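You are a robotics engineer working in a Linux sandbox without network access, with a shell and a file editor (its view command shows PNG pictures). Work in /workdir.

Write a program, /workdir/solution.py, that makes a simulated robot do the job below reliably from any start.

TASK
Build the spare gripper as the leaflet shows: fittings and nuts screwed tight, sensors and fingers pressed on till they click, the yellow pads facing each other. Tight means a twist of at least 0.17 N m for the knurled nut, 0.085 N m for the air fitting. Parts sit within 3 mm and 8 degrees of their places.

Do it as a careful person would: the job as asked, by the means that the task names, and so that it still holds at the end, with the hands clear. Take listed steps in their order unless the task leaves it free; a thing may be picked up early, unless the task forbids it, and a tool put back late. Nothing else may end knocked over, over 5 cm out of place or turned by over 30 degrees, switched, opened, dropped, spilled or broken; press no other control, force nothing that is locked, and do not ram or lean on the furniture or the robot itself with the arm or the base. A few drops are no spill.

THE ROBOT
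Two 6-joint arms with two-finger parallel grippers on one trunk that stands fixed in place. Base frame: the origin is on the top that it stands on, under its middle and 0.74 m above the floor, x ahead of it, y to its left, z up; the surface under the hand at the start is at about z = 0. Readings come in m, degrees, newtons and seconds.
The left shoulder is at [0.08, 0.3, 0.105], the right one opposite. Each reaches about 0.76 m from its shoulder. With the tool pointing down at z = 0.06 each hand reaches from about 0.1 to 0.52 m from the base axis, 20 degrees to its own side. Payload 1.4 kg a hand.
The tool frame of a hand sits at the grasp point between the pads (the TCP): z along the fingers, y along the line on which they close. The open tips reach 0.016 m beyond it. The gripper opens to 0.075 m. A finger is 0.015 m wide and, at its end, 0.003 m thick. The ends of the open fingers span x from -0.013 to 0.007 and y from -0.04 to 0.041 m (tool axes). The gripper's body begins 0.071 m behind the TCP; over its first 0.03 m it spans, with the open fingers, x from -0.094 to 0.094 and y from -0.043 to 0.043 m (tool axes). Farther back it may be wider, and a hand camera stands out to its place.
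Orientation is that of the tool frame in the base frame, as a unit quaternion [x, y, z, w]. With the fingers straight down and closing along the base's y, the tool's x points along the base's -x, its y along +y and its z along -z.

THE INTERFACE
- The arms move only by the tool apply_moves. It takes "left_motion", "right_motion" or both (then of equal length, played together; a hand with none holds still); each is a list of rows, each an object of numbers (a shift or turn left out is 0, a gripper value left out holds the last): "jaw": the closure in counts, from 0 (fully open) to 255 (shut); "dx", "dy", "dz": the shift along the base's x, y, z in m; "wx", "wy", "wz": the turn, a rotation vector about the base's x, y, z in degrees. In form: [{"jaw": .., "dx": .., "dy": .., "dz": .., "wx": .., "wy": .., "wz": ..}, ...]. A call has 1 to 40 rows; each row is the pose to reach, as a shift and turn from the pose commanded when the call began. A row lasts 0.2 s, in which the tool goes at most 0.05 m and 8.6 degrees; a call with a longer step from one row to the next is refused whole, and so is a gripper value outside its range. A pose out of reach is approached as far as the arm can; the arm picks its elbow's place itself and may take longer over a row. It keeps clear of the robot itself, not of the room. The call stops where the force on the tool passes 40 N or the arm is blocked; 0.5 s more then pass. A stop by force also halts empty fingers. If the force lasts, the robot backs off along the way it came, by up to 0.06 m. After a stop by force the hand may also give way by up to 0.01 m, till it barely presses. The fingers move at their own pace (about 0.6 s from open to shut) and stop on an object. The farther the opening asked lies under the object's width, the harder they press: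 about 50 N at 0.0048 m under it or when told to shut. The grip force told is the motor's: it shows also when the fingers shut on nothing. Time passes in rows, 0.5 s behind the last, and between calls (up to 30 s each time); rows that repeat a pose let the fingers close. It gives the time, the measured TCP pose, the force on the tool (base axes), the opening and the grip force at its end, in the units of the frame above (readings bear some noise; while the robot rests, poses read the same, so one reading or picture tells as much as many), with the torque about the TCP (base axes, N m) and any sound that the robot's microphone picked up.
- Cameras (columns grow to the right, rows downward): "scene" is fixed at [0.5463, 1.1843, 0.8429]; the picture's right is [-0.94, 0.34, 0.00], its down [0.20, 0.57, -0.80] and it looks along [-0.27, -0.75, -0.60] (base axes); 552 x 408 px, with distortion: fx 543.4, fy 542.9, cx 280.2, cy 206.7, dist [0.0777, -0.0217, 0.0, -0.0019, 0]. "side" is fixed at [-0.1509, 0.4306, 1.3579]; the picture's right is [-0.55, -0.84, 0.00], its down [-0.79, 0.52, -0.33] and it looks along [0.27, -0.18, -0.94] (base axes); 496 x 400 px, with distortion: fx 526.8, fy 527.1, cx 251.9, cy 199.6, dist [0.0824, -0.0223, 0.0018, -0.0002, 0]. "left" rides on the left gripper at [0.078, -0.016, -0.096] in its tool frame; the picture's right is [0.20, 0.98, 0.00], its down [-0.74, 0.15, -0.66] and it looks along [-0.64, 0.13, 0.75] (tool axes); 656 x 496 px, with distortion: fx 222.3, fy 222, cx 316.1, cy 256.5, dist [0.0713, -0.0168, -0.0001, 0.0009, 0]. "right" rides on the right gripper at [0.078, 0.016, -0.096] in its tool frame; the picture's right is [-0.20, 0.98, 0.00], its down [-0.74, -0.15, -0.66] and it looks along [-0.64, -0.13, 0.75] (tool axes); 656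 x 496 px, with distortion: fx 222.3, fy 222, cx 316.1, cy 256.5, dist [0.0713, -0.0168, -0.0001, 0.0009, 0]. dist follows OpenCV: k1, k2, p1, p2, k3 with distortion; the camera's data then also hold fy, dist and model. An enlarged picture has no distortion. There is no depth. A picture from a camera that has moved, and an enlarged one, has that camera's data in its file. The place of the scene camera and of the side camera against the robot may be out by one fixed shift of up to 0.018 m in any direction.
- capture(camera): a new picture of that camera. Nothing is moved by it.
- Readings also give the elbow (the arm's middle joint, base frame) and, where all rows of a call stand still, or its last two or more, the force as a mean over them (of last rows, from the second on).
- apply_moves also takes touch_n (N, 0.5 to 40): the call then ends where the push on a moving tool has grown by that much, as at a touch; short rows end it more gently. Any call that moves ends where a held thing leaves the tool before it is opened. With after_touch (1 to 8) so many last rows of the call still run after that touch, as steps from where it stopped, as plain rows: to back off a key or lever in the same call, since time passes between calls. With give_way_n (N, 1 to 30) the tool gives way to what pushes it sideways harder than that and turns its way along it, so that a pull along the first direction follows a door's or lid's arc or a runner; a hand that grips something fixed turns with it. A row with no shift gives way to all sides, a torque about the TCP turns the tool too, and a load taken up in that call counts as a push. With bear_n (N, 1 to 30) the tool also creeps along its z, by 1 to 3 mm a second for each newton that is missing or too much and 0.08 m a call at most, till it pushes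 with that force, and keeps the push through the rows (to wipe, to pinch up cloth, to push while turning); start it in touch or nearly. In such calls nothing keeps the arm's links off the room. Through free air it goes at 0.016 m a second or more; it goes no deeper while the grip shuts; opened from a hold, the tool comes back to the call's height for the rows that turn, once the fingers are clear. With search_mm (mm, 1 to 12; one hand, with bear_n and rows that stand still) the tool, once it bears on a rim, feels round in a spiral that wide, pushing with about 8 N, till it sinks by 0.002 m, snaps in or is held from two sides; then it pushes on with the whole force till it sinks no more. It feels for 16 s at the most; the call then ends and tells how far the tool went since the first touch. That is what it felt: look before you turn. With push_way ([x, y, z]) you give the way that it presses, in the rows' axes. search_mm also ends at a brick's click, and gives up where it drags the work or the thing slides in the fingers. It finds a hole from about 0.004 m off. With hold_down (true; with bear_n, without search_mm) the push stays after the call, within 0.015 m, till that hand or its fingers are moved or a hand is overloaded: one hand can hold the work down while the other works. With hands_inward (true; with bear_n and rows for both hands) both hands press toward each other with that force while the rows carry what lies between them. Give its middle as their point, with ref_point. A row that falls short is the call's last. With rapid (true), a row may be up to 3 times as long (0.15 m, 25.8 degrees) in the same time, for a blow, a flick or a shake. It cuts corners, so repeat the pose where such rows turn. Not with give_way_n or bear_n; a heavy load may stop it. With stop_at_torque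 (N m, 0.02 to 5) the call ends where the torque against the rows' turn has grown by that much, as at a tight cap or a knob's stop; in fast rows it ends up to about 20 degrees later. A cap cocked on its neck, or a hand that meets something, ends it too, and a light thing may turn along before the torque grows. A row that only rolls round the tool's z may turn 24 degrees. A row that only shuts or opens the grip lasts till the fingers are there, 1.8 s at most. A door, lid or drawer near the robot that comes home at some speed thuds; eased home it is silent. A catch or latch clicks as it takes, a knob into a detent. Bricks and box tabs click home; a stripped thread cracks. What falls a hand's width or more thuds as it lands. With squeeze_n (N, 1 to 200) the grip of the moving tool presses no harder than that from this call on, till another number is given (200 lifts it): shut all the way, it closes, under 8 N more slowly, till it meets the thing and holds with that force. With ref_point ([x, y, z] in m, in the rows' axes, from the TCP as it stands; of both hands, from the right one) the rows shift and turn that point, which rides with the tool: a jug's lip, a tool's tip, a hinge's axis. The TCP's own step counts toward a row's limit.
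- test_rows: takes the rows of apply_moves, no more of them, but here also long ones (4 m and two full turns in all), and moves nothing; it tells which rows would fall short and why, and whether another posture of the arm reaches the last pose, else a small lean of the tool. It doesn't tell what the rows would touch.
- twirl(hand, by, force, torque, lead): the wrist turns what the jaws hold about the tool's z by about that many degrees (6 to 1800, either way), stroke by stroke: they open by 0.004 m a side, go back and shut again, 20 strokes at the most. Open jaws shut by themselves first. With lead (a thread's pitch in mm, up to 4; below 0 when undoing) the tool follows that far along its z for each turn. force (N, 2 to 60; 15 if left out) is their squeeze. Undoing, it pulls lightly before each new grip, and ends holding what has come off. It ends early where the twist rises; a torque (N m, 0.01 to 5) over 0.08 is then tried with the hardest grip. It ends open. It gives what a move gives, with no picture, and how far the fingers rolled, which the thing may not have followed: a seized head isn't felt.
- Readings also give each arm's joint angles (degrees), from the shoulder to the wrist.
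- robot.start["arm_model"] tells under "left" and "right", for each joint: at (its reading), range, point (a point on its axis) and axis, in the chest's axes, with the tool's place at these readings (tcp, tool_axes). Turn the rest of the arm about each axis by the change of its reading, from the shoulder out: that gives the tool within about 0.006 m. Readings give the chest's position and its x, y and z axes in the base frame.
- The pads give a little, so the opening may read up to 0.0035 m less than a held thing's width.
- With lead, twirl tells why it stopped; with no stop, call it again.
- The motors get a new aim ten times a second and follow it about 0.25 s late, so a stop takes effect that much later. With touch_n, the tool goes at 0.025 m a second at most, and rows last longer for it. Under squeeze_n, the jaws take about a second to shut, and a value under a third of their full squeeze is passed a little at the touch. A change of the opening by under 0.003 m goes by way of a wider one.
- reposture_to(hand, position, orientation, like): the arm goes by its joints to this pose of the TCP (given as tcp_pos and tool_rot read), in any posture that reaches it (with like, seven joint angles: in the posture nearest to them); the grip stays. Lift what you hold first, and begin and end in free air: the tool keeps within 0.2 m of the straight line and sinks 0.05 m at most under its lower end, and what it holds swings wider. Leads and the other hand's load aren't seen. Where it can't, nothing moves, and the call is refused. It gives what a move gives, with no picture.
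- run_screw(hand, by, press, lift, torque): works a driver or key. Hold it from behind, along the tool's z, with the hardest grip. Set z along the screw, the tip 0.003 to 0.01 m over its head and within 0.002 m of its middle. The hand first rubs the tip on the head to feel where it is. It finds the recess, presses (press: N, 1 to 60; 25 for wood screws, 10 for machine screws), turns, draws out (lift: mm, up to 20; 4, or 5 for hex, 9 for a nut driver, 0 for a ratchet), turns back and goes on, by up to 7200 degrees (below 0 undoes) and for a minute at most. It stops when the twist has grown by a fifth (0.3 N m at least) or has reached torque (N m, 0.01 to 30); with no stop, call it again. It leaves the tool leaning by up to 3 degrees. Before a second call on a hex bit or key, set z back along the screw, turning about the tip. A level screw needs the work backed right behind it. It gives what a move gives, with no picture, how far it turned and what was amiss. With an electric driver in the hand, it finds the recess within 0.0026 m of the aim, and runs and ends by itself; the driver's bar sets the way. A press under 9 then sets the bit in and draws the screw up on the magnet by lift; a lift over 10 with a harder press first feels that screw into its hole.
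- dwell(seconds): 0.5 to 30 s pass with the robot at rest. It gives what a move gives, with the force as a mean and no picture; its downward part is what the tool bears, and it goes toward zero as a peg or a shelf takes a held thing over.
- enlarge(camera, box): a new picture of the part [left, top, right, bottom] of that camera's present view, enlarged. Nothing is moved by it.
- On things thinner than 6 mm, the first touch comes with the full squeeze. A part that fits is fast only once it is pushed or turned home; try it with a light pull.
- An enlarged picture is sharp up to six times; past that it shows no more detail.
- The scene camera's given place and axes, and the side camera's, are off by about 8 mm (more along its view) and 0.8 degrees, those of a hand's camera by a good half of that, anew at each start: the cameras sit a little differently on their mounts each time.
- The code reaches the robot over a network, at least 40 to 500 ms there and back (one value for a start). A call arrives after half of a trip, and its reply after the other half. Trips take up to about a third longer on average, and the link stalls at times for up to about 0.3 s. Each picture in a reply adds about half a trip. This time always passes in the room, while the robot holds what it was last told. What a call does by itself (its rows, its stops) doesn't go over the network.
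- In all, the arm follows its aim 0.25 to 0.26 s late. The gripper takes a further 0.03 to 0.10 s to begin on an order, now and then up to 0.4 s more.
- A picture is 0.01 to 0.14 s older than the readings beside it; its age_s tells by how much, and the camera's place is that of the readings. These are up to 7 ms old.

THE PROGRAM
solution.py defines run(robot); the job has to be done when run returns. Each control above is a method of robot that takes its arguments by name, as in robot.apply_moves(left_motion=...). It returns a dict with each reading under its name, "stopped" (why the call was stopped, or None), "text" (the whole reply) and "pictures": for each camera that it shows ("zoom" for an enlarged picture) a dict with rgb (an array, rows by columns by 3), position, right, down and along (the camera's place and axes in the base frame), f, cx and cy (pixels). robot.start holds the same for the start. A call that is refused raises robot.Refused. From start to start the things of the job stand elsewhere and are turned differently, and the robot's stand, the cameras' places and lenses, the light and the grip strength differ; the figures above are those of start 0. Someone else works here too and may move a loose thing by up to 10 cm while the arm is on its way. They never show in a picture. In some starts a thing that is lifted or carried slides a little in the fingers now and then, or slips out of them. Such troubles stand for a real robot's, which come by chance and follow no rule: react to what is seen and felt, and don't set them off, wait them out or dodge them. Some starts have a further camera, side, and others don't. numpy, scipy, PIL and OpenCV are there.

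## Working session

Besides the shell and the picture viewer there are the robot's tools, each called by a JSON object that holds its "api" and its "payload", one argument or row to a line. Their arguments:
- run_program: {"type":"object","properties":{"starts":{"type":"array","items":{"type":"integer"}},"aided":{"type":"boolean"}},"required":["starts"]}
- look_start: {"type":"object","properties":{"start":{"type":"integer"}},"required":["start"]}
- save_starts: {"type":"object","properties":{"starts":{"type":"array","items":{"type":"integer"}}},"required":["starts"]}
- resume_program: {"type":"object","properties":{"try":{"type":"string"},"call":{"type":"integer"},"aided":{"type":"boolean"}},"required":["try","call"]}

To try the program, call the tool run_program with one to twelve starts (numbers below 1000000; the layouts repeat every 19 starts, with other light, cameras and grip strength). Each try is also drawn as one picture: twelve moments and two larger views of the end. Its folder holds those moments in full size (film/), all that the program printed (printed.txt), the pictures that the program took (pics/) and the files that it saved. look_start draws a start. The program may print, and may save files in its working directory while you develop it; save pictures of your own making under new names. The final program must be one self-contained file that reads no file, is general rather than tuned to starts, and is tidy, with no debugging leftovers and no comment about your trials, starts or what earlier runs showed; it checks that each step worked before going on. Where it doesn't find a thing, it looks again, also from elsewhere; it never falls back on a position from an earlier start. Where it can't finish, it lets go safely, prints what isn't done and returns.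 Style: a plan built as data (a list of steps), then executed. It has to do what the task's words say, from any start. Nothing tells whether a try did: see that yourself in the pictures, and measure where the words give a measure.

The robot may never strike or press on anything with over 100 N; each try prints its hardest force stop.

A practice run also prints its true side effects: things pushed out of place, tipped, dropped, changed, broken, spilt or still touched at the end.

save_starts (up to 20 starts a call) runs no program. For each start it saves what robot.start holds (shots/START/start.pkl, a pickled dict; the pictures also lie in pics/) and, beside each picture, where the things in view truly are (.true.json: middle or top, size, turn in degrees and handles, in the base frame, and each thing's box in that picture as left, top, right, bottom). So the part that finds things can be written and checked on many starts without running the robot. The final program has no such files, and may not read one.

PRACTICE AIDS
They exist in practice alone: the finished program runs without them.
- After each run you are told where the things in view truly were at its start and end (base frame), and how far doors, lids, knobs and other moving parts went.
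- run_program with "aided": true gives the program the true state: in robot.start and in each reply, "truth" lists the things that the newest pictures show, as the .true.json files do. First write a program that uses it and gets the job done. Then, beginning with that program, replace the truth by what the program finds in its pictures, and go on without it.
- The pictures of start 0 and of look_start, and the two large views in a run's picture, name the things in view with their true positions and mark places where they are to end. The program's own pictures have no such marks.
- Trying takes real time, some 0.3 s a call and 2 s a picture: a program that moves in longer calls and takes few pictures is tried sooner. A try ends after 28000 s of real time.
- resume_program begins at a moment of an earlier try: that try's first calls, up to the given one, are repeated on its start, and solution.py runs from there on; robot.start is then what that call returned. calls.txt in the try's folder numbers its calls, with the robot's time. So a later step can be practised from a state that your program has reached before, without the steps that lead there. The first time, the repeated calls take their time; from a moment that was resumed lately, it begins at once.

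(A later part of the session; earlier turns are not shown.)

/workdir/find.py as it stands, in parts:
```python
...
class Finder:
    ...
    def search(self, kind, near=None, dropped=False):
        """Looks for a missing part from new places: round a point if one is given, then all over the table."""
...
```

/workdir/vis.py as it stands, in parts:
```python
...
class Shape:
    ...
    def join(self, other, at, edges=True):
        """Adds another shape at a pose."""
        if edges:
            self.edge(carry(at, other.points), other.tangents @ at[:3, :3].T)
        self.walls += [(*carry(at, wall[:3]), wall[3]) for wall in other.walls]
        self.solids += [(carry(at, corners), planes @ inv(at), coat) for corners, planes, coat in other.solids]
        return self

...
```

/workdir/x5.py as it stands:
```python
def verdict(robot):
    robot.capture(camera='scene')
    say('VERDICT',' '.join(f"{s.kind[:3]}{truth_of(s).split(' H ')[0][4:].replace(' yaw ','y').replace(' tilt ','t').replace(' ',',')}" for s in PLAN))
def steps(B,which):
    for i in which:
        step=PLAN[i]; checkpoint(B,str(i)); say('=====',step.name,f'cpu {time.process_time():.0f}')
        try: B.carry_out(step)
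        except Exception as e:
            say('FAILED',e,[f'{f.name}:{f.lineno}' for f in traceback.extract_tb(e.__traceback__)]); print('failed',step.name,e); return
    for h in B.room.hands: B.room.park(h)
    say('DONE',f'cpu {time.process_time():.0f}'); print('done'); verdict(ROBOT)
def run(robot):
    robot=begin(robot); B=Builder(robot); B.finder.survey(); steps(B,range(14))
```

```bash
cd /workdir && cat > st.py <<'E'
import sys,re,glob,collections,numpy as np
tries=collections.defaultdict(list); rng=collections.defaultdict(list); ends=collections.defaultdict(list); chk=collections.defaultdict(list)
for f in sorted(glob.glob(f'runs/{sys.argv[1]}_*/log.txt')):
    kind=None; n=0; last=None; first=True
    for l in open(f):
        w=l.split('] ',1)[-1]
        if w.startswith(('=====','DONE','FAILED')):
            if kind: tries[kind].append(n)
            if last: ends[kind].append(last)
            kind=w.split(' cpu')[0].split()[-1] if w[0]=='=' else None; n=0; last=None; first=True
        if w.startswith('try'): n+=1
        if w.startswith('range') and first: rng[kind].append(float(w.split()[2])); first=False
        if w.startswith('stroke'): last=w.split()[2]+('' if 'True' in w else '!')
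        if w.startswith('CHECK '): chk[kind].append(np.linalg.norm([float(x) for x in re.search(r'\[(.*?)\]',w)[1].split()]))
for k in tries: print(k,'tries',''.join(map(lambda n:str(n) if n<10 else f'({n})',tries[k])),'range',' '.join(f'{x:.1f}' for x in rng[k]),'| ends',' '.join(ends[k]),'| chk max',round(max(chk[k],default=0),1))
E
python3 st.py 027
```

```text
fitting tries 32111411111112111121 range -1.9 -2.4 -0.9 -1.3 0.0 -1.3 -1.3 -2.1 -0.9 -1.9 -2.5 -1.3 -1.3 -1.2 -1.2 -1.4 -2.0 -1.6 -0.3 -1.5 | ends 1072 1080 1074 1072 1075 1130 1073 1073 1055 1075 1075 1075 1078 1077 1076 1072 1074 1072 1074 1075 | chk max 1.0
pinion tries 2121371131 range -0.1 0.3 -0.0 0.8 1.8 1.4 1.3 1.5 0.9 -1.4 | ends  | chk max 0.7
jaw tries 11111111111111111111 range -0.4 -0.5 -0.2 -0.4 0.1 -0.3 1.1 -1.0 0.5 -0.5 2.9 -0.4 -1.4 -0.4 -1.1 -0.6 -0.1 -1.0 1.4 -1.2 | ends  | chk max 1.8
pin tries 10111111311121111312 range -1.1 -0.6 -0.9 -0.1 -0.0 -0.3 -0.5 -0.9 -0.4 -1.9 -1.1 -1.4 0.2 -0.2 -0.1 -1.0 -0.1 -0.8 0.2 | ends  | chk max 1.1
cover tries 111111111 range  | ends  | chk max 0.8
nut tries 11294129(14)442472694 range -0.1 0.2 1.7 1.4 -0.3 -1.4 0.1 -0.2 -0.6 0.6 0.6 0.3 -0.5 -0.8 -0.5 -0.0 1.0 -0.1 | ends 2184 2184 2176 2176 2209 2182 2191 2196 2179 2185 2177 2183 2188 2198 2182 2193 2196 2182 | chk max 0.8
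sensor tries 117121123312121114 range 1.5 -1.6 1.3 1.0 -0.9 -0.9 -0.9 0.3 -5.7 -1.3 -0.3 -3.7 -0.1 0.3 -0.3 -2.2 -0.3 0.1 | ends  | chk max 1.7
finger tries 112112111113111111 range -0.8 -1.9 -2.1 -0.2 -1.2 -1.5 -0.3 0.4 -2.1 -1.8 -2.4 -2.0 -1.8 -1.4 -0.8 -1.4 -1.5 0.4 | ends  | chk max 1.9
```

```bash
cd /workdir && cat modules.txt && wc -l $(cat modules.txt) debug.py x5.py && cat mk.py lg.sh
```

```text
geo.py vis.py shapes.py sight.py kinds.py arm.py hand.py room.py find.py route.py plan.py work.py
    73 geo.py
   261 vis.py
   103 shapes.py
   205 sight.py
   180 kinds.py
    76 arm.py
   220 hand.py
   182 room.py
   145 find.py
   115 route.py
    47 plan.py
   405 work.py
    65 debug.py
    13 x5.py
  2090 total
#!/usr/bin/env python3
import sys,re
mods=open('/workdir/modules.txt').read().split()
src=''
for f in mods+['debug.py']+sys.argv[1:]:
    t=open('/workdir/'+f).read(); t=re.sub(r'^from (%s) import \*\n'%'|'.join(m[:-3] for m in mods),'',t,flags=re.M); src+=t+'\n\n'
open('/workdir/solution.py','w').write(src); compile(src,'s','exec')
#!/bin/bash
# lg.sh RUN_startN [pattern]
grep -E "${2:-=====|try|IN |TRUE|stroke|press|FAILED|Trouble|Lost|Dropped|Error|route}" runs/$1/log.txt | sed -E 's/ +/ /g; s/\[ /[/g; s/ \]/]/g' | cut -c1-${3:-210}
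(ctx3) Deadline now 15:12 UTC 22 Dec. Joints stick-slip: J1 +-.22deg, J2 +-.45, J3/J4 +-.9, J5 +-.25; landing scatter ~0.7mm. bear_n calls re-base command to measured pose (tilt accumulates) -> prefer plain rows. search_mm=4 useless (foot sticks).
Fitting in 009 was just on the rim (1.5-2mm off: vision bias along line of sight from model scale). TOP=38.
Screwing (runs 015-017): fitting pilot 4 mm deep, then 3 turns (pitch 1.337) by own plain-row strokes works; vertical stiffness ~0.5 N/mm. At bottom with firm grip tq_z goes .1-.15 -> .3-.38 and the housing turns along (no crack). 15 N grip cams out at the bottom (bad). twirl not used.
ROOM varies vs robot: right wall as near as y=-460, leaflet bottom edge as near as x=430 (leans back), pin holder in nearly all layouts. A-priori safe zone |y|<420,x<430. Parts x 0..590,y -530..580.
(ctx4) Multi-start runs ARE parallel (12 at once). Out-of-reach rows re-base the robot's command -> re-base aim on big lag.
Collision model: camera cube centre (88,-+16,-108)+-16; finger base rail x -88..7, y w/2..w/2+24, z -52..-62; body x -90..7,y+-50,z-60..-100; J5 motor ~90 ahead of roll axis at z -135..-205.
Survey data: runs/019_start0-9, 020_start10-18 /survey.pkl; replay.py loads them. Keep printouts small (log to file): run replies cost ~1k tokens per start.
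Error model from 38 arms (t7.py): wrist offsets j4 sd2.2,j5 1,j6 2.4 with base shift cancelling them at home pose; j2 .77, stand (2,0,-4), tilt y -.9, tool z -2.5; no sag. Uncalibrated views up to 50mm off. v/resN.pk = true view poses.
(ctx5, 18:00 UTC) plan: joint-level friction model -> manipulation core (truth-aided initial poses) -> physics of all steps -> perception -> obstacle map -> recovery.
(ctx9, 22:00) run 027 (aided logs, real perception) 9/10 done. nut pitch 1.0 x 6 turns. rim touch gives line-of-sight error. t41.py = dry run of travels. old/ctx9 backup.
```

```bash
cd /workdir && cat work.py
```

```text
from plan import *

RESTING = (4, 4, 1.5, 0.5, 0.5, 10)  # how far a resting part's pose may be off, in mm and degrees


class Hold:
    """A part in a hand, with its pose in the tool's frame."""

    def __init__(self, hand, part, at):
        """Shuts the fingers on a part that is at a pose."""
        self.hand, self.part, self.grip = hand, part, GRIPS[part.kind.name]
        self.grasp = inv(hand.tool) @ at
        self.grasp[1, 3] -= carry(self.grasp, self.grip.point)[1]
        up = hand.tool[2, :3]
        self.prior, self.doubt = self.grasp, np.diag([0.3, 0.3, 0.3, 0.8, 1.0, 1.5]) ** 2
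        self.doubt[:3, :3] += 2.0 ** 2 * np.outer(np.cross(Y, up), np.cross(Y, up)) + 0.5 ** 2 * np.outer(up, up)
        opening = hand.width
        hand.grip(0)
        if abs(hand.width + 1 - self.grip.width) > 4.5:
            state(hand, "missed")
            hand.grip(opening)
            raise Lost(part)
        hand.hold = self

    @property
    def at(self):
        return self.hand.tool @ self.grasp

    @property
    def balls(self):
        points = np.r_[self.part.shape.corners()[::2], self.part.shape.points[::12]]
        return np.c_[carry(self.grasp, points), np.zeros(len(points))]

    def tool_for(self, at):
        return at @ inv(self.grasp)

    def look(self):
        self.measure(self.hand.look(carry(self.at, self.part.kind.middle), 2.2 * self.part.kind.reach), 6)

    def measure(self, view, span=3):
        """Finds the part between the fingers; what the pick told about it counts unless the part has slid since."""
        kind = self.part.kind
        sighting = seek(view, kind.shape, view.tool @ self.grasp, (2, 2, 2, 3, 3, 8), span, by="match")
        note("held", view, kind.shape, sighting.at, sighting.match)
        seen, axes = inv(view.tool) @ sighting.at, np.kron(np.eye(2), view.tool[:3, :3].T)
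        ray = seen[:3, 3] - self.hand.mount()[:3, 3]
        noise = 9 * axes @ sighting.noise @ axes.T + np.diag([0.1, 0.1, 0.1, 0.3, 0.3, 0.3]) ** 2
        noise[:3, :3] += np.outer(ray, ray) * (0.2 / kind.reach) ** 2
        news = gap(seen @ kind.spin(seen, self.prior), self.prior)
        surprise = news @ np.linalg.solve(self.doubt + noise, news)
        if sighting.match > 0.35:
            slid = np.diag([4, 0.3, 4, 1, 8, 2]) ** 2
            doubt = self.doubt + slid * (surprise > 30)
            self.grasp = nudge(self.prior, doubt @ np.linalg.solve(doubt + noise, news))
        say("held", round(sighting.match, 2), "news", news, "surprise", round(surprise, 1), "taken", gap(self.grasp, self.prior))


def misplacement(view, kind, step, housing, before):
    """How far a part is seen from its site, but for what the line of sight leaves open, and how well its edges match."""
    sighting = seek(view, kind.shape, housing @ step.site, (1.5, 1.5, 2, 0.7, 0.7, 6), 4, [(before, housing, -0.6)],
                    (-20, 0, 20) if kind.period == 60 else (0,), "match")
    note("check", view, kind.shape, sighting.at, sighting.match)
    offset = gap(inv(housing) @ sighting.at, step.site)[:3]
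    ray = unit(carry(inv(housing), view.pose[:3, 3]) - step.site[:3, 3])
    weights = np.array([0.3 if step.slides else 1.0, 1.0, 0.6]) ** 2
    return offset - ray * (weights @ (offset * ray)) / (weights @ ray ** 2 + 0.05), sighting.match


class Seat:
    """The present step's part from the moment that it is in the housing."""

    def __init__(self, part, step, housing):
        self.part, self.height, self.before = part, step.rest, housing.kind
        self.turned, self.fast, self.doubts = 0.0, False, 0
        shape = Shape().join(housing.shape, pose()).join(part.shape, step.site, edges=part.kind.period != 60)
        housing.kind = Kind("housing", 1, shape, "grey", 360, [TOP])


class Builder:
    """Carries out the steps of the plan."""

    def __init__(self, robot):
        self.room = Room(robot)
        self.finder = Finder(self.room)
        self.seat = None

    def see(self, hand, part, span, spins=(0,)):
        """Looks at a resting part from close by and corrects its pose."""
        view = hand.look(part.middle, 1.6 * part.kind.reach + 3 * span)
        sighting = seek(view, part.shape, part.at, RESTING, span, neighbours(part.kind, part.at, self.room.parts), spins)
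        note("see", view, part.shape, sighting.at, sighting.match)
        say("see", part.kind.name, gap(sighting.at, part.at), round(sighting.match, 2), round(sighting.worth, 2))
        if sighting.match + 0.3 * sighting.worth < 0.48:
            raise Lost(part)
        part.put(pose(part.at[:3, 3], sighting.at[:3, :3]), part.stance, (5, 5, 20))
        part.learn(sighting, np.inf)

    def see_housing(self, hand, guess, site, span, size=160, stir=1.5):
        """The housing's pose as this hand's camera sees it now, and the view; stir is how far it may have been pushed."""
        housing = self.room.housing
        view = hand.look(carry(guess, 0.7 * site[:3, 3] * (1, 1, 0)), size)
        screens = [(hand.hold.part.shape, hand.hold.at, 1.5)] if hand.hold else []
        sighting = seek(view, housing.shape, guess, (3, 3, 3, 1, 1, 3), span, screens, by="match")
        if sighting.match < 0.5:
            sighting = seek(view, housing.shape, guess, (3, 3, 3, 1, 1, 3), 14, screens, (0, -6, 6, -12, 12), "match")
        note("housing", view, housing.shape, sighting.at, sighting.match)
        say("housing", gap(sighting.at, guess), round(sighting.match, 2))
        if sighting.match < 0.35:
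            raise Lost(housing)
        self.room.calibration.loosen(housing.slot, stir)
        housing.learn(sighting, np.inf)
        return view.pose @ sighting.relative, view

    def pick(self, part, step):
        """Takes up a part; gives the hold and the route that it was taken for."""
        room, grip = self.room, GRIPS[part.kind.name]
        spins = {60: (-20, 0, 20), 360: (0, -25, 25, 180)}.get(part.kind.period, (0,)) if part.stance.upright else (0,)
        route = plan_route(room, part, step)
        for left in (2, 1, 0):
            hand, grasp = route.hand, part.at @ route.grasp
            room.approach(hand, grasp, 45, grip.opening)
            self.see(hand, part, 14, spins)
            route = plan_route(room, part, step) if left else route
            if route.hand is hand and near(part.at @ route.grasp, grasp, 16, 16):
                break
        say("route", hand.side, round(route.cost, 1), "lean", round(np.degrees(np.arccos(-route.grasp[2, 2]))), route.stance and route.goal[:3, 3])
        hand.line(hand.lifted(part.at @ route.grasp, 28))
        hand.settle(hand.lifted(part.at @ route.grasp, 28), 2.0, 2)
        hand.line(part.at @ route.grasp, pace=12)
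        self.see(hand, part, 5)
        error = hand.settle(part.at @ route.grasp, 1.2)
        say("at grasp", error, true_gap(part))
        hold = Hold(hand, part, part.at)
        state(hand, "gripped")
        room.parts.remove(part)
        hand.shift(Z * 10, pace=8)
        hand.line(hand.lifted(hand.tool, 22))
        hold.look()
        return hold, route

    def set_down(self, hold, goal, stance):
        hand, part = hold.hand, hold.part
        self.room.approach(hand, hold.tool_for(goal), 25)
        hold.look()
        hand.line(pose(Z * 5) @ hold.tool_for(goal))
        hand.settle(pose(Z * 4) @ hold.tool_for(goal), 1.5, 3, tilt=1.0)
        hand.shift(-Z * 10, pace=3, rest=1)
        say("set down", gap(hold.at, goal))
        part.put(hold.at @ part.kind.spin(hold.at, goal), stance, (3, 3, 10))
        self.room.parts.append(part)
        self.let_go(hand, hold.grip.opening)

    def put_aside(self, hold):
        """Sets a held part down on the nearest free spot."""
        hand = hold.hand
        options = [(at @ hold.part.kind.spin(at, hold.at), stance) for at, stance in free_rests(self.room, hold.part)]
        tools = np.array([hold.tool_for(at) for at, _ in options])
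        hand.hold = None
        clear, height = self.room.clearance(hand, tools, hold.grip.opening)
        hand.hold = hold
        costs = (np.linalg.norm(tools[:, :3, 3] - hand.tool[:3, 3], axis=1) + 20 * (12 - np.nan_to_num(clear)).clip(0)
                 + 1000 * (hand.margin(tools) < 3) + 1000 * (height < -1) + 10 * self.room.aversion(hand, tools))
        self.set_down(hold, *options[costs.argmin()])

    def let_go(self, hand, opening):
        hand.line(pose(-Z) @ hand.tool)
        hand.grip(opening)
        hand.shift(Z * 14, pace=8)
        hand.line(hand.lifted(hand.tool, 28))

    def fetch(self, step):
        """Brings a part into its site, by way of the table where one carry can't do it."""
        room = self.room
        self.finder.require(step.kind)
        part = min(room.all(step.kind), key=lambda part: best_route(room, part, step).cost - 100 * min(part.worth, 0.58))
        for _ in range(5):
            hold, route = self.pick(part, step)
            if route.stance is None:
                break
            self.set_down(hold, route.goal, route.stance)
        else:
            raise Trouble(f"the {step.name} can't be brought to the housing")
        hand, entry = hold.hand, pose(Z * step.entry) @ route.goal
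        room.approach(hand, hold.tool_for(room.housing.at @ entry), 22)
        housing = self.align(hold, room.housing.at, step, 12)
        hand.line(hand.lifted(hold.tool_for(housing @ entry), 9))
        housing = self.lower(hold, step, route.goal, housing, step.entry)
        self.seat = Seat(part, step, room.housing)
        return hold, housing

    def align(self, hold, housing, step, span=3):
        """Sees the held part and the housing in one picture; gives the housing's pose."""
        housing, view = self.see_housing(hold.hand, housing, step.site, span, max(140, 2 * hold.part.kind.reach))
        hold.measure(view)
        return housing

    def range_error(self, hold, housing, step, height):
        """A picture tells little of distances along the line of sight; a part that rests at a known height does.

        Gives the housing's pose as it is seen, and the shift that it needs.
        """
        housing = self.align(hold, housing, step)
        ray = hold.at[:3, 3] - (hold.hand.tool @ hold.hand.mount())[:3, 3]
        excess = gap(inv(housing) @ hold.at, step.site)[2] - height
        say("range", step.kind, round(excess, 2), gap(inv(housing) @ hold.at, step.site)[:3])
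        return housing, ray / ray[2] * np.clip(excess, -4.5, 4.5)

    def lower(self, hold, step, site, housing, level):
        """Lowers a part from a level above its site till it sits, or till its thread or catch begins."""
        hand, point, lead = hold.hand, hold.grasp[:3, 3], np.zeros(3)
        tilt = 0.5 if hold.part.kind.reach < 30 else 0.8 if hold.part.kind.reach < 60 else 1.3
        hand.heard, sits = "", step.rest + min(2.5, (step.entry - step.rest) / 2 - 0.3)

        def above(height, aside=np.zeros(3)):
            return hold.tool_for(pose(lead + aside + Z * height) @ housing @ site)

        def offset():
            return gap(inv(pose(lead) @ housing) @ hold.at, site)

        for attempt in range(14):
            if attempt % 5 == 0 and level > step.entry - 3.5 and hold.part.kind.period < 90:
                beside = above(step.entry + 3, 5 * unit(hand.tool[:3, 1] * (1, 1, 0)))
                hand.line(beside, pace=8)
                hand.settle(beside, 1.2, 3, point, tilt)
                hand.dip(10)
                housing, lead = self.range_error(hold, housing, step, step.entry)
                level = step.entry
                hand.dip(-8, pace=4)
            hand.line(above(level + 3), pace=5)
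            hand.settle(above(level + 3), 1.0, 3, point, tilt)
            housing = self.align(hold, housing, step)
            aside = 0.4 * attempt ** 0.5 * np.array([np.cos(2.4 * attempt), np.sin(2.4 * attempt), 0]) * (attempt > 1)
            error = hand.settle(hand.dipped(above(level, aside), -2), 0.6, 6, point, tilt)
            hand.dip(min(level - step.rest + 7, 11) - error[2])
            landed = offset()
            if sits < offset()[2] < level - 2:
                hand.line(above(step.rest - 5), pace=3, rest=1)
            say("try", attempt, "settled", error[:3], "landed", landed[:3], "end", offset(), "f", hand.force, hand.heard)
            if offset()[2] < sits or "snap" in hand.heard:
                return pose(lead) @ housing
            level = offset()[2]
        raise Trouble(f"the {step.name} doesn't go in")

    def regrip(self, step):
        """Takes hold again of the part in the housing; gives the hold and the housing's pose."""
        room, grip, seat = self.room, GRIPS[step.kind], self.seat
        costs = site_costs(room, step)
        side, lean, yaw = np.unravel_index(costs.argmin(), costs.shape)
        hand, site, grasp = room.hands[side], pose(Z * seat.height) @ step.site, grip.tools[lean, yaw]
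        room.approach(hand, room.housing.at @ site @ grasp, 45, grip.width + step.play)
        housing = room.housing.at
        for rise in (28, 0):
            housing, _ = self.see_housing(hand, housing, site, 10)
            hand.line(hand.lifted(housing @ site @ grasp, rise), pace=10)
            hand.settle(hand.lifted(housing @ site @ grasp, rise), 1.0, 3)
        try:
            hold = Hold(hand, seat.part, housing @ site)
        except Lost:
            self.seat, room.housing.kind = None, seat.before
            raise Dropped(seat.part, hand.tool[:3, 3]) from None
        if not (step.thread or seat.fast):
            housing = self.lower(hold, step, step.site, housing, seat.height)
        return hold, housing

    def press(self, hold, step):
        hand = hold.hand
        for force in (8, 12, 16, 22):
            if "snap" in hand.heard:
                break
            hand.play([hand.aim] * 8, bear_n=force, push_way=[0, 0, -1])
            say("press", force, hand.force, hand.heard)
        if "snap" not in hand.heard:
            raise Trouble(f"the {step.name} didn't click")
        self.seat.height, self.seat.fast = 0.0, True

    def centre(self, hold, step, housing):
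        """Slides a seated part to its place along the housing."""
        hand = hold.hand
        for _ in range(3):
            housing, lead = self.range_error(hold, housing, step, 0.0)
            off = gap(inv(pose(lead) @ housing) @ hold.at, step.site)[0]
            say("centre", round(off, 2), truth_of(step))
            if abs(off) < 1.0:
                break
            hand.settle(pose(-off * housing[:3, 0]) @ hand.tool, 0.7, 3, tilt=0.2)
        return housing

    def screw(self, hold, step, housing):
        """Turns a part in, stroke by stroke, till the twist has risen at the end of the thread."""
        hand, thread, seat = hold.hand, step.thread, self.seat
        full, halted = 360 * thread.length / thread.pitch, False
        for _ in range(60):
            start, centre, heading = hand.tool, hold.at[:3, 3], yaw_of(housing)
            forth = min(self.stroke_room(hold, step, housing)[1], max(full + 60 - seat.turned, 40))
            self.spin(hand, start, centre, -forth, 12, 5.0, stop_at_torque=1.4 * thread.twist)
            done = wrap(-angles(hand.tool @ inv(start))[2] - 90) + 90
            seat.turned += done
            seat.height = max(thread.length - seat.turned / 360 * thread.pitch, 0.0)
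            say("stroke", round(forth), round(seat.turned), gap(inv(housing) @ hold.at, step.site)[:3], hand.force, hand.torque[2], bool(hand.stopped), hand.heard, truth_of(step))
            if hand.stopped and (abs(seat.turned - full) < 60 or halted and done < 35):
                break
            halted = bool(hand.stopped)
            hand.grip(hold.grip.width + step.play)
            housing, _ = self.see_housing(hand, housing, step.site, 5, stir=3.0)
            if wrap(heading - yaw_of(housing)) > 6 and seat.turned > full - 60:
                break
            if seat.turned > full + 720:
                raise Trouble(f"the {step.name} turns without getting tight")
            hold, housing = self.turn_back(hold, step, housing)
        else:
            raise Trouble(f"there is no room to turn the {step.name}")
        seat.height, seat.fast = 0.0, True
        return housing

    def on_axis(self, hold, step, housing, turn_by=0):
        """The pose of the seated part and the tool's pose on it, both turned as the hand is and by so much more."""
        site, grasp = housing @ pose(Z * self.seat.height) @ step.site, hold.grip.tools[0, 0]
        at = site @ flat(0, 0, 0, yaw_of(inv(site) @ hold.hand.tool @ inv(grasp)) + turn_by)
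        return at, at @ grasp

    def turn_back(self, hold, step, housing):
        """Turns the open hand back round a screw and takes hold again, of a hexagon by its flats."""
        hand, back = hold.hand, self.stroke_room(hold, step, housing)[0]
        back = back // 60 * 60 if hold.part.kind.period and back > 60 else back
        at, tool = self.on_axis(hold, step, housing)
        self.spin(hand, tool, at[:3, 3], back, 15)
        housing, _ = self.see_housing(hand, housing, step.site, 5, stir=0.2)
        at, tool = self.on_axis(hold, step, housing)
        hand.settle(tool, 0.8, 3)
        return Hold(hand, hold.part, at), housing

    def stroke_room(self, hold, step, housing):
        """How far the hand can turn round a seated part: against the clock and with it."""
        hand = hold.hand
        tools = np.array([self.on_axis(hold, step, housing, angle)[1] for angle in np.arange(-180, 181, 5)])
        held, hand.hold = hand.hold, None
        free = (hand.margin(tools) > 3) & (self.room.clearance(hand, tools, hold.grip.width + step.play)[0] > 0.5)
        free[34:39] = True
        hand.hold = held
        return [5 * int(np.cumprod(way).sum()) for way in (free[37:], free[35::-1])]

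    def spin(self, hand, start, centre, by, pace, sink=0.0, **options):
        """Turns the tool from a pose about an upright axis; on the way it is aimed lower by sink."""
        count = int(abs(by) / pace + 0.999) or 1
        turns = [flat(*centre, by * (i + 1) / count) @ pose(-centre) @ start for i in range(count)]
        tools = [pose(-Z * sink) @ tool for tool in turns] + [pose(-Z * sink / 4) @ turns[-1]]
        hand.play([hand.reading(tool) for tool in tools], rapid=True, **options)
        self.room.calibration.loosen(hand.share[:6], 0.08)

    def check(self, hand, step, housing):
        """Sees whether the part sits in its site; one that the fingers have felt there twice over passes."""
        seat, kind = self.seat, self.seat.part.kind
        housing, view = self.see_housing(hand, housing, step.site, 8, max(160, 2.2 * kind.reach), 3.0)
        offset, match = misplacement(view, kind, step, housing, seat.before.shape)
        say("CHECK", step.kind, offset, round(match, 2), truth_of(step))
        if (match < 0.33 or np.linalg.norm(offset) > 1.9) and seat.doubts < 2:
            seat.doubts += 1
            seat.height = 0.0 if seat.fast or match < 0.33 else np.clip(2 * offset[2], 0, 5)
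            raise Trouble(f"the {step.name} isn't seen in its place")

    def mount(self, step):
        """Brings a part to its site and fastens it there."""
        self.finder.require("housing")
        for hand in self.room.hands:
            if hand.hold:
                self.put_aside(hand.hold)
        hold, housing = self.regrip(step) if self.seat else self.fetch(step)
        if step.thread:
            housing = self.screw(hold, step, housing)
        if step.click and not self.seat.fast:
            self.press(hold, step)
        if step.slides:
            housing = self.centre(hold, step, housing)
        self.let_go(hold.hand, hold.grip.width + step.play)
        self.check(hold.hand, step, housing)

    def back_off(self):
        """Takes the hands up and away from whatever they were working on."""
        for hand in self.room.hands:
            if hand.hold and self.seat:
                self.let_go(hand, hand.hold.grip.width + 9)
            elif hand.tool[2, 3] < 130:
                hand.allow(1.0)
                hand.shift(Z * 14, pace=8)
                hand.line(hand.lifted(hand.tool, 25), pace=12)

    def carry_out(self, step):
        """Does one step, starting over from where things are after any trouble."""
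        self.seat = None
        for attempt in range(12):
            try:
                if attempt:
                    self.back_off()
                return self.mount(step)
            except Hopeless:
                raise
            except Trouble as trouble:
                print(f"{step.name}: {trouble}")
                say("TROUBLE", trouble, "in", [f.name for f in traceback.extract_tb(trouble.__traceback__)][1:])
                if isinstance(trouble, (Lost, Dropped)) and not (self.seat and trouble.part is self.seat.part):
                    self.finder.forget(trouble.part, trouble.place)
                if self.room.intent:
                    self.room.shunned.append(self.room.intent)
                    self.room.intent = None
        raise Hopeless(f"the {step.name} went wrong too often")
```

```bash
cd /workdir && cat hand.py room.py
```

```text
from kinds import *
from arm import *

OPEN = 75.0
WIDE = (108, 0, 548, 333)  # the part of a hand camera's picture that overlooks the table
CAMERA = {side: pose((78, -16 * k, -96.2), squared(np.array(
    [[0.203 * k, -0.7386, -0.6428], [0.9792, 0.1536 * k, 0.1324 * k], [0.001 * k, -0.6563, 0.7545]])))
    for side, k in (("left", 1), ("right", -1))}


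class Trouble(Exception):
    """A step that didn't work."""


class Hopeless(Trouble):
    """Trouble against which no further try helps."""


class Blocked(Trouble):
    """An arm can't go the way that was chosen."""


class Lost(Trouble):
    """A part isn't where it was."""

    def __init__(self, part):
        super().__init__(f"the {part.kind.name} isn't where it was")
        self.part, self.place = part, part.middle


class Dropped(Trouble):
    """A part has left the fingers."""

    def __init__(self, part, place):
        super().__init__(f"the {part.kind.name} has left the fingers")
        self.part, self.place = part, place


class Hand:
    """One arm with its gripper and camera. Poses are true ones (mm) unless they are called read."""

    def __init__(self, robot, side, calibration):
        self.robot, self.side, self.calibration = robot, side, calibration
        self.sign = 1 if side == "left" else -1
        self.share = np.arange(Calibration.ARM) + (0 if side == "left" else Calibration.ARM)
        self.heard, self.hold = "", None
        self.take(robot.start)
        self.chain = Chain(robot.start["arm_model"][side], np.array(robot.start["chest position"]), self.read)
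        self.home = self.chain.slopes(upright(self.chain.foot + (339, 0, 112), 0))[:3, 3:]
        self.lens, self.seat = View(robot.start["pictures"][side]), CAMERA[side]
        self.aim, self.table = self.read, None
        self.parking = upright((225, 320 * self.sign, 165), 5 * self.sign, 5)

    def take(self, reply):
        value = lambda name: np.array(reply[f"{self.side}_{name}"], float)
        self.read = pose(value("tcp_pos") * 1000, Rotation.from_quat(value("tool_rot")).as_matrix())
        self.force, self.torque = value("wrist_force"), value("torque")
        self.width, self.squeeze = float(value("grip_width")) * 1000, float(value("gripper_force"))
        self.stopped, self.short = reply["stopped"], "out of reach" in reply["text"]
        self.reply = reply  # debug
        self.listen(reply)

    def listen(self, reply):
        self.heard += "".join(line for line in reply["text"].splitlines() if line.startswith("heard"))

    @property
    def load(self):
        """Points of the held part, as balls in the tool's frame."""
        return self.hold.balls if self.hold else np.zeros((0, 4))

    def stand(self, errors):
        foot = pose(self.chain.foot)
        return nudge(foot, errors[6:12] - np.r_[self.home @ errors[3:6], 0, 0, 0]) @ inv(foot)

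    def corrector(self, read):
        """A function that gives the true tool pose for a state of the calibration."""
        slopes = self.chain.slopes(read)

        def true_tool(state):
            errors = state[self.share]
            return self.stand(errors) @ nudge(read, slopes @ errors[:6]) @ pose(Z * errors[18])
        return true_tool

    def margin(self, tools):
        errors = self.calibration.state[self.share]
        return self.chain.margin(inv(self.stand(errors)) @ tools @ pose(-Z * errors[18]), errors[:6])

    def lifted(self, tool, by):
        """The pose so much higher, leaning outwards as far as the arm needs to get there."""
        across = self.chain.posture(tool)[2][1]
        tools = np.array([nudge(tool, np.r_[Z * by, -lean * across]) for lean in range(0, 46, 3)])
        return tools[np.argmax(np.minimum(self.margin(tools), 2))]

    def true(self, read):
        return self.corrector(read)(self.calibration.state)

    def reading(self, goal):
        """The read pose at which the tool truly is at goal."""
        read = goal
        for _ in range(3):
            read = nudge(read, gap(goal, self.true(read)))
        return read

    @property
    def tool(self):
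        return self.true(self.read)

    def mount(self, state=None):
        return nudge(self.seat, (self.calibration.state if state is None else state)[self.share][12:18])

    def play(self, reads, opening=None, **options):
        """Goes through read poses, in rows and calls no longer than the robot takes."""
        path, longest = [self.aim], np.array([48, 8.3]) * (3 if options.get("rapid") else 1)
        for read in reads:
            start, step = path[-1], gap(read, path[-1])
            count = int((np.linalg.norm(step.reshape(2, 3), axis=1) / longest).max()) + 1
            path += [nudge(start, step * (i + 1) / count) for i in range(count)]
        jaw = {} if opening is None else {"jaw": int(round(255 * (1 - np.clip(opening / OPEN, 0, 1))))}
        for first in range(1, len(path), 40):
            steps = [gap(read, path[first - 1]) / (1000, 1000, 1000, 1, 1, 1) for read in path[first:first + 40]]
            rows = [dict(zip(("dx", "dy", "dz", "wx", "wy", "wz"), map(float, step)), **jaw) for step in steps]
            try:
                self.take(self.robot.apply_moves(**{f"{self.side}_motion": rows}, **options))
            except self.robot.Refused as refusal:
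                raise Blocked(f"a move was refused: {refusal}") from refusal
            self.aim = self.read if self.stopped or self.short or "bear_n" in options else path[first + len(rows) - 1]
            if self.stopped or self.short: say("STOP", self.side, extra(self.reply)[:200])
            if opening:
                self.hold = None
            if self.hold and self.width < self.hold.grip.width - 6.5:
                part, self.hold = self.hold.part, None
                raise Dropped(part, self.tool[:3, 3])
            if self.stopped:
                return

    def shift(self, step, pace=25.0, rest=0, **options):
        """Moves the commanded pose by a step (mm, degrees) along a straight line."""
        step = np.r_[step, np.zeros(6 - len(step))]
        count = int(max(np.linalg.norm(step[:3]) / pace, np.linalg.norm(step[3:]) / 8) + 0.999) or 1
        self.play([nudge(self.aim, step * min(i + 1, count) / count) for i in range(count + rest)], **options)

    def line(self, goal, **options):
        self.shift(gap(self.reading(goal), self.aim), **options)

    def allow(self, share):
        """Takes a share of the tool's present lag behind its command as lasting, so that later moves make up for it."""
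        self.aim = nudge(self.aim, share * gap(self.read, self.aim))

    def settle(self, goal, within=0.6, tries=5, point=np.zeros(3), tilt=0.5):
        """Corrects the command till a point of the tool has got to where goal puts it, in spite of the friction."""
        for left in range(tries, -1, -1):
            error = gap(goal @ pose(point), self.tool @ pose(point))
            if not left or np.linalg.norm(error * (1, 1, 0.4, tilt, tilt, tilt)) < within:
                break
            self.shift(0.8 * gap(goal, self.tool))
        if np.abs(error * (1, 1, 0.6, 0.6, 0.6, 0.6)).max() > 6:
            raise Blocked(f"the {self.side} hand doesn't get to its place")
        self.allow(0.5)
        return error

    def dipped(self, tool, depth):
        """A pose lowered by the shoulder alone."""
        way = self.chain.slopes(tool)[:, 1]
        return nudge(tool, way * depth / -way[2])

    def dip(self, depth, pace=3.0, **options):
        """Lowers the tool by the shoulder alone: the other joints stick, so it keeps to its line."""
        count = int(abs(depth) / pace + 0.999)
        self.play([self.dipped(self.aim, depth * min(i + 1, count) / count) for i in range(count + 1)], **options)

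    def swing(self, stations, **options):
        """Goes through read poses along the arm's natural way."""
        self.allow(0.2)
        reads = [self.aim]
        for station in stations:
            reads += self.chain.sweep(reads[-1], station) + [station]
        self.play(reads[1:], **options)
        if self.stopped:
            raise Blocked(f"the {self.side} arm was stopped on its way: {self.stopped}")

    def grip(self, opening, **options):
        self.play([self.aim], opening=opening, **options)

    def look(self, point=None, size=None, box=WIDE):
        """An enlarged picture, of size mm around a point if one is given, with the camera's true pose."""
        if point is not None:
            self.lens.pose = self.tool @ self.mount()
            half = np.clip(size / 2 * self.lens.scale(np.asarray(point)), 41.5, 247) * np.array([1.31, 1])
            middle = np.clip(self.lens.project(point), half, self.lens.rgb.shape[1::-1] - half)
            box = np.r_[middle - half, middle + half]
        reply = self.robot.enlarge(camera=self.side, box=[int(v) for v in box])
        self.listen(reply)
        view = View(reply["pictures"]["zoom"])
        view.corrector = self.corrector(view.pose @ inv(self.seat))
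        view.hand, view.width = self, self.width
        return self.place(view)

    def place(self, view):
        """Gives a view the camera's pose as it is known now."""
        view.tool = view.corrector(self.calibration.state)
        view.pose = view.tool @ self.mount()
        view.screens = [(claw_shape(round(view.width)), view.tool, 0.6)]
        return view

    def find_camera(self):
        """Learns where the camera sits from the fingers that it sees."""
        for opening in (OPEN, 20.0):
            self.grip(opening)
            view = self.look(carry(self.tool, (0, 0, -8)), 45 + opening * 0.55)
            view.pose, claws = self.mount(), claw_shape(opening)
            starts = [pose(view.pose[:3, :3] @ (a, b, 0)) for a in range(-12, 13, 3) for b in range(-12, 13, 3)]
            blur = view.scale(np.zeros(3)) * 1.5
            starts.sort(key=lambda at: -Edges(view, claws, at, 2 * blur, blur=2.0).support(at, blur).mean())
            at, match, certainty = max((fit(view, claws, at, (8, 8, 8, 0.3, 0.3, 0.3), 3) for at in starts[:5]),
                                       key=lambda result: result[1])
            note("claws", view, claws, at, match)
            if match > 0.5:
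                noise = np.linalg.inv(certainty) * 4 + np.diag([0.25, 0.25, 0.25, 0.3, 0.3, 0.3]) ** 2
                self.calibration.update(lambda state: gap(view.pose @ inv(self.mount(state)), at), noise, self.share)
        self.grip(OPEN)
from hand import *

MAST = mast_shape()


@lru_cache
def gripper_balls(sign, opening):
    """Balls (x, y, z, radius) that fill a gripper with its camera, in the tool's frame."""
    balls = [(88, -16 * sign, -108, 24), (50, -8 * sign, -118, 20), (-44, 0, -128, 40)]
    balls += [(x, y, -82, 22) for x in (-70, -42, -14) for y in (-30, 0, 30)]
    for k in (1, -1):
        balls += [(x, k * (opening / 2 + 12), -64, 12) for x in np.linspace(-76, -5, 6)]
        for z in (14, 10, 5, 0, -6, -13, -21, -30, -42):
            radius, back = np.interp(z, (-52, -13.5, 15.5), (11.8, 3.7, 1.5)), np.interp(z, (-52, 0, 15.5), (-62, -15, -4))
            count = int((6.5 - back) / (2 * radius + 2)) + 1
            balls += [(x, k * (opening / 2 + radius), z, radius) for x in np.linspace(back + radius, 6.5 - radius, count)]
    return np.array(balls, float)


def placed(tools, balls):
    centres = balls[:, :3] @ tools[:, :3, :3].transpose(0, 2, 1) + tools[:, None, :3, 3]
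    return np.concatenate([centres, 0 * centres[..., :1] + balls[:, 3:]], -1)


def arm_balls(hand, tools):
    """For each tool pose, the balls of the foot and upper arm, and those of the forearm and wrist."""
    _, points, axes = hand.chain.posture(tools)

    def row(a, b, count, radius):
        return np.stack([np.c_[a + (b - a) * share, np.full(len(a), radius)] for share in np.linspace(0, 1, count)], 1)
    foot, shoulder, elbow, knuckle, wrist, _ = points.transpose(1, 0, 2)
    return (np.hstack([row(foot + 20 * Z, shoulder, 3, 50), row(shoulder, elbow, 7, 33)]),
            np.hstack([row(elbow, knuckle, 7, 33), row(wrist, wrist + 55 * axes[:, 4], 2, 40)]))


def between(these, those):
    """The least gap between two sets of balls."""
    apart = np.linalg.norm(these[..., :, None, :3] - those[..., None, :, :3], axis=-1)
    return (apart - these[..., :, None, 3] - those[..., None, :, 3]).min((-2, -1))


class Clutter:
    """How high the unknown things stand: all room is taken but that through which bare table was seen.

    What isn't a wall is taken to slope back from its foot, as the leaflet does.
    """
    CELL, CORNER, SIZE = 5.0, np.array([-150, -750]), (180, 300)
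    LEVELS = (0, 15, 30, 45, 65, 90, 120, 150, 180, 220, 260, 300, 600)

    def __init__(self):
        self.cells = np.dstack([*(np.indices(self.SIZE) * self.CELL + self.CORNER[:, None, None]), np.zeros(self.SIZE)])
        self.heights, self.spaces = np.full(self.SIZE, 600.0), None

    def carve(self, views, parts):
        """Frees the room that these views show to be empty but for the known parts."""
        strange, masked = np.zeros((2, *self.SIZE), bool)
        for view in views:
            known = grown(sum(silhouette(view, part.shape, part.at) for part in parts), 9)
            other = cv2.blur(view.paints.share("bare"), (5, 5)) < 0.5
            bare = view.paints.free & ~grown(other, 4)
            marks = np.dstack([bare, view.paints.free & other & ~known, known]).astype(np.float32)
            for level in self.LEVELS[:-3]:
                points = self.cells + Z * level
                seen = sample(marks, view.project(points), cv2.BORDER_CONSTANT) > 0.5
                seen &= ((points - view.pose[:3, 3]) @ view.pose[:3, 2:3] > 40) & (level < view.pose[2, 3] - 30)
                self.heights[seen[..., 0] & (self.heights > level)] = level
                if not level:
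                    strange, masked = strange | seen[..., 1], masked | seen[..., 2]
        self.heights[masked & ~strange] = 0
        for part in parts:
            self.heights[self.under(part)] = 0
        if self.spaces is None:
            self.heights[~strange & (self.cells[..., 0] < 430) & (np.abs(self.cells[..., 1]) < 430)] = 0
        heights = cv2.morphologyEx(self.heights, cv2.MORPH_OPEN, np.ones((2, 2)))
        wall = cv2.erode(np.uint8(heights > 300), np.ones((self.SIZE[0] * 2 // 3, 1)), borderValue=0).any(0)
        heights[self.cells[..., 0] < 110] = 0
        slope = 1.73 * self.CELL * cv2.distanceTransform(np.uint8(heights > 0), cv2.DIST_L2, 5)
        heights = np.where(wall, 600, np.minimum(heights, 20 + slope))
        self.spaces = [(cv2.distanceTransform(np.uint8(heights <= level), cv2.DIST_L2, 5) - 0.5) * self.CELL
                       for level in self.LEVELS[:-1]]

    def under(self, part):
        outline = cv2.convexHull(carry(part.at, part.shape.corners())[:, :2].astype(np.float32))
        corners = self.cell(outline[:, 0])[:, ::-1].astype(np.int32)
        return grown(cv2.fillConvexPoly(np.zeros(self.SIZE, np.uint8), corners, 1), 2)

    def cell(self, points):
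        return np.clip(((points[..., :2] - self.CORNER) / self.CELL).round().astype(int), 0, np.subtract(self.SIZE, 1))

    def distance(self, points):
        rows, columns = np.moveaxis(self.cell(points), -1, 0)
        return np.min([np.hypot(space[rows, columns].clip(0), (points[..., 2] - top).clip(0))
                       for space, top in zip(self.spaces, self.LEVELS[1:])], 0)


class Room:
    """What stands on the table, and the arms' ways among it."""

    def __init__(self, robot):
        self.calibration = Calibration()
        self.hands = [Hand(robot, side, self.calibration) for side in ("left", "right")]
        self.parts, self.clutter = [], Clutter()
        self.intent, self.shunned = None, []  # the hand and tool pose last aimed at, and those at which work went wrong

    def all(self, name):
        return [part for part in self.parts if part.kind.name == name]

    @property
    def housing(self):
        return self.all("housing")[0]

    def other(self, hand):
        return self.hands[self.hands[0] is hand]

    def aversion(self, hand, tools):
        """The cost of trying again what has gone wrong before."""
        return sum(15 * near(tools, tool, 30, 20) + 5 * near(tools, tool, 30, 179) for whose, tool in self.shunned if whose is hand)

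    def distance(self, points, skip=None):
        """How far points are from all things but one part; beyond 80 mm it isn't exact."""
        result, near = self.clutter.distance(points), np.linalg.norm(points[..., :2], axis=-1) < 130
        result[near] = np.minimum(result[near], MAST.distance(points[near]))
        for part in self.parts:
            near = np.linalg.norm(points - part.middle, axis=-1) < part.kind.reach + 80
            if part is not skip and near.any():
                result[near] = np.minimum(result[near], part.shape.distance(carry(inv(part.at), points[near])))
        return result

    def clearance(self, hand, tools, opening, skip=None, parked=True):
        """For each tool pose, the gap between the arm with its load and all things, and its height over the table.

        The other arm counts as parked, or else where it is.
        """
        gripper, (base, forearm) = gripper_balls(hand.sign, round(opening)), arm_balls(hand, tools)
        body = placed(tools, gripper[:12])
        balls = np.hstack([placed(tools, np.r_[gripper, hand.load]), forearm])
        other = self.other(hand)
        beside = (other.parking if parked else other.tool)[None]
        rest = np.hstack([*arm_balls(other, beside), placed(beside, gripper_balls(other.sign, OPEN)[:18])])
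        gaps = [(self.distance(balls[..., :3], skip) - balls[..., 3]).min(1),
                between(np.hstack([body, forearm]), rest) - 10, between(balls[:, :len(gripper):2], base)]
        return np.min(gaps, 0), (balls[..., 2] - balls[..., 3]).min(1)

    def travel(self, hand, goal, opening=None):
        """Takes the tool to a pose by a way that keeps clear of everything."""
        ways = []
        for stations in self.ways(hand, goal):
            tools = np.array(sum((hand.chain.sweep(a, b, 0.4) for a, b in zip([hand.tool] + stations, stations)), [hand.tool]))
            clear = np.minimum(*self.clearance(hand, tools, max(hand.width, opening or 0), parked=False))
            away = [clear[end] - 2 + 0.3 * np.linalg.norm(tools[:, :3, 3] - tools[end, :3, 3], axis=1) for end in (0, -1)]
            spare = (clear - np.minimum(np.minimum(*away), 16)).min() - 50 * (hand.margin(tools[1:]).min() < -2)
            ways.append((np.nan_to_num(spare, nan=-99), stations))
            if spare >= 0:
                break
        spare, stations = max(ways, key=lambda way: way[0])
        say("travel", hand.side, len(ways), round(spare, 1), goal[:3, 3])
        if spare < -14:
            raise Blocked(f"there is no clear way for the {hand.side} arm")
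        self.calibration.loosen(hand.share[:6], 0.08)
        fresh = [b for a, b in zip([hand.tool] + stations, stations) if np.abs(gap(a, b)).max() > 0.1]
        hand.swing([hand.reading(station) for station in fresh or [goal]], opening=opening)

    @staticmethod
    def ways(hand, goal):
        """Lists of stations to a goal, the plainest first; a long way leads over the loose parts."""
        ends = np.array([hand.chain.polar(hand.tool), hand.chain.polar(goal)])
        far = np.linalg.norm(gap(goal, hand.tool)[:2]) > 70
        drawn_in, round_about = ends.copy(), np.array([ends[0], ends.mean(0), ends[1]])
        drawn_in[:, 1], round_about[1, 1] = ends[:, 1].clip(0, 330), ends[:, 1].max()
        for height in (0, 60, 85, 100, 120, 145, 170, 200)[2 * far:]:
            for polars in (ends, drawn_in, round_about):
                yield [hand.lifted(hand.chain.tool(polar), max(height - polar[2], 0)) for polar in polars] + [goal]

    def park(self, hand):
        if np.abs(gap(hand.parking, hand.tool)).max() > 30:
            self.travel(hand, hand.parking)

    def approach(self, hand, tool, rise, opening=None):
        """Takes a hand to so much above a pose, with the other one out of its way."""
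        self.intent = hand, tool
        self.park(self.other(hand))
        self.travel(hand, hand.lifted(tool, rise), opening)
```

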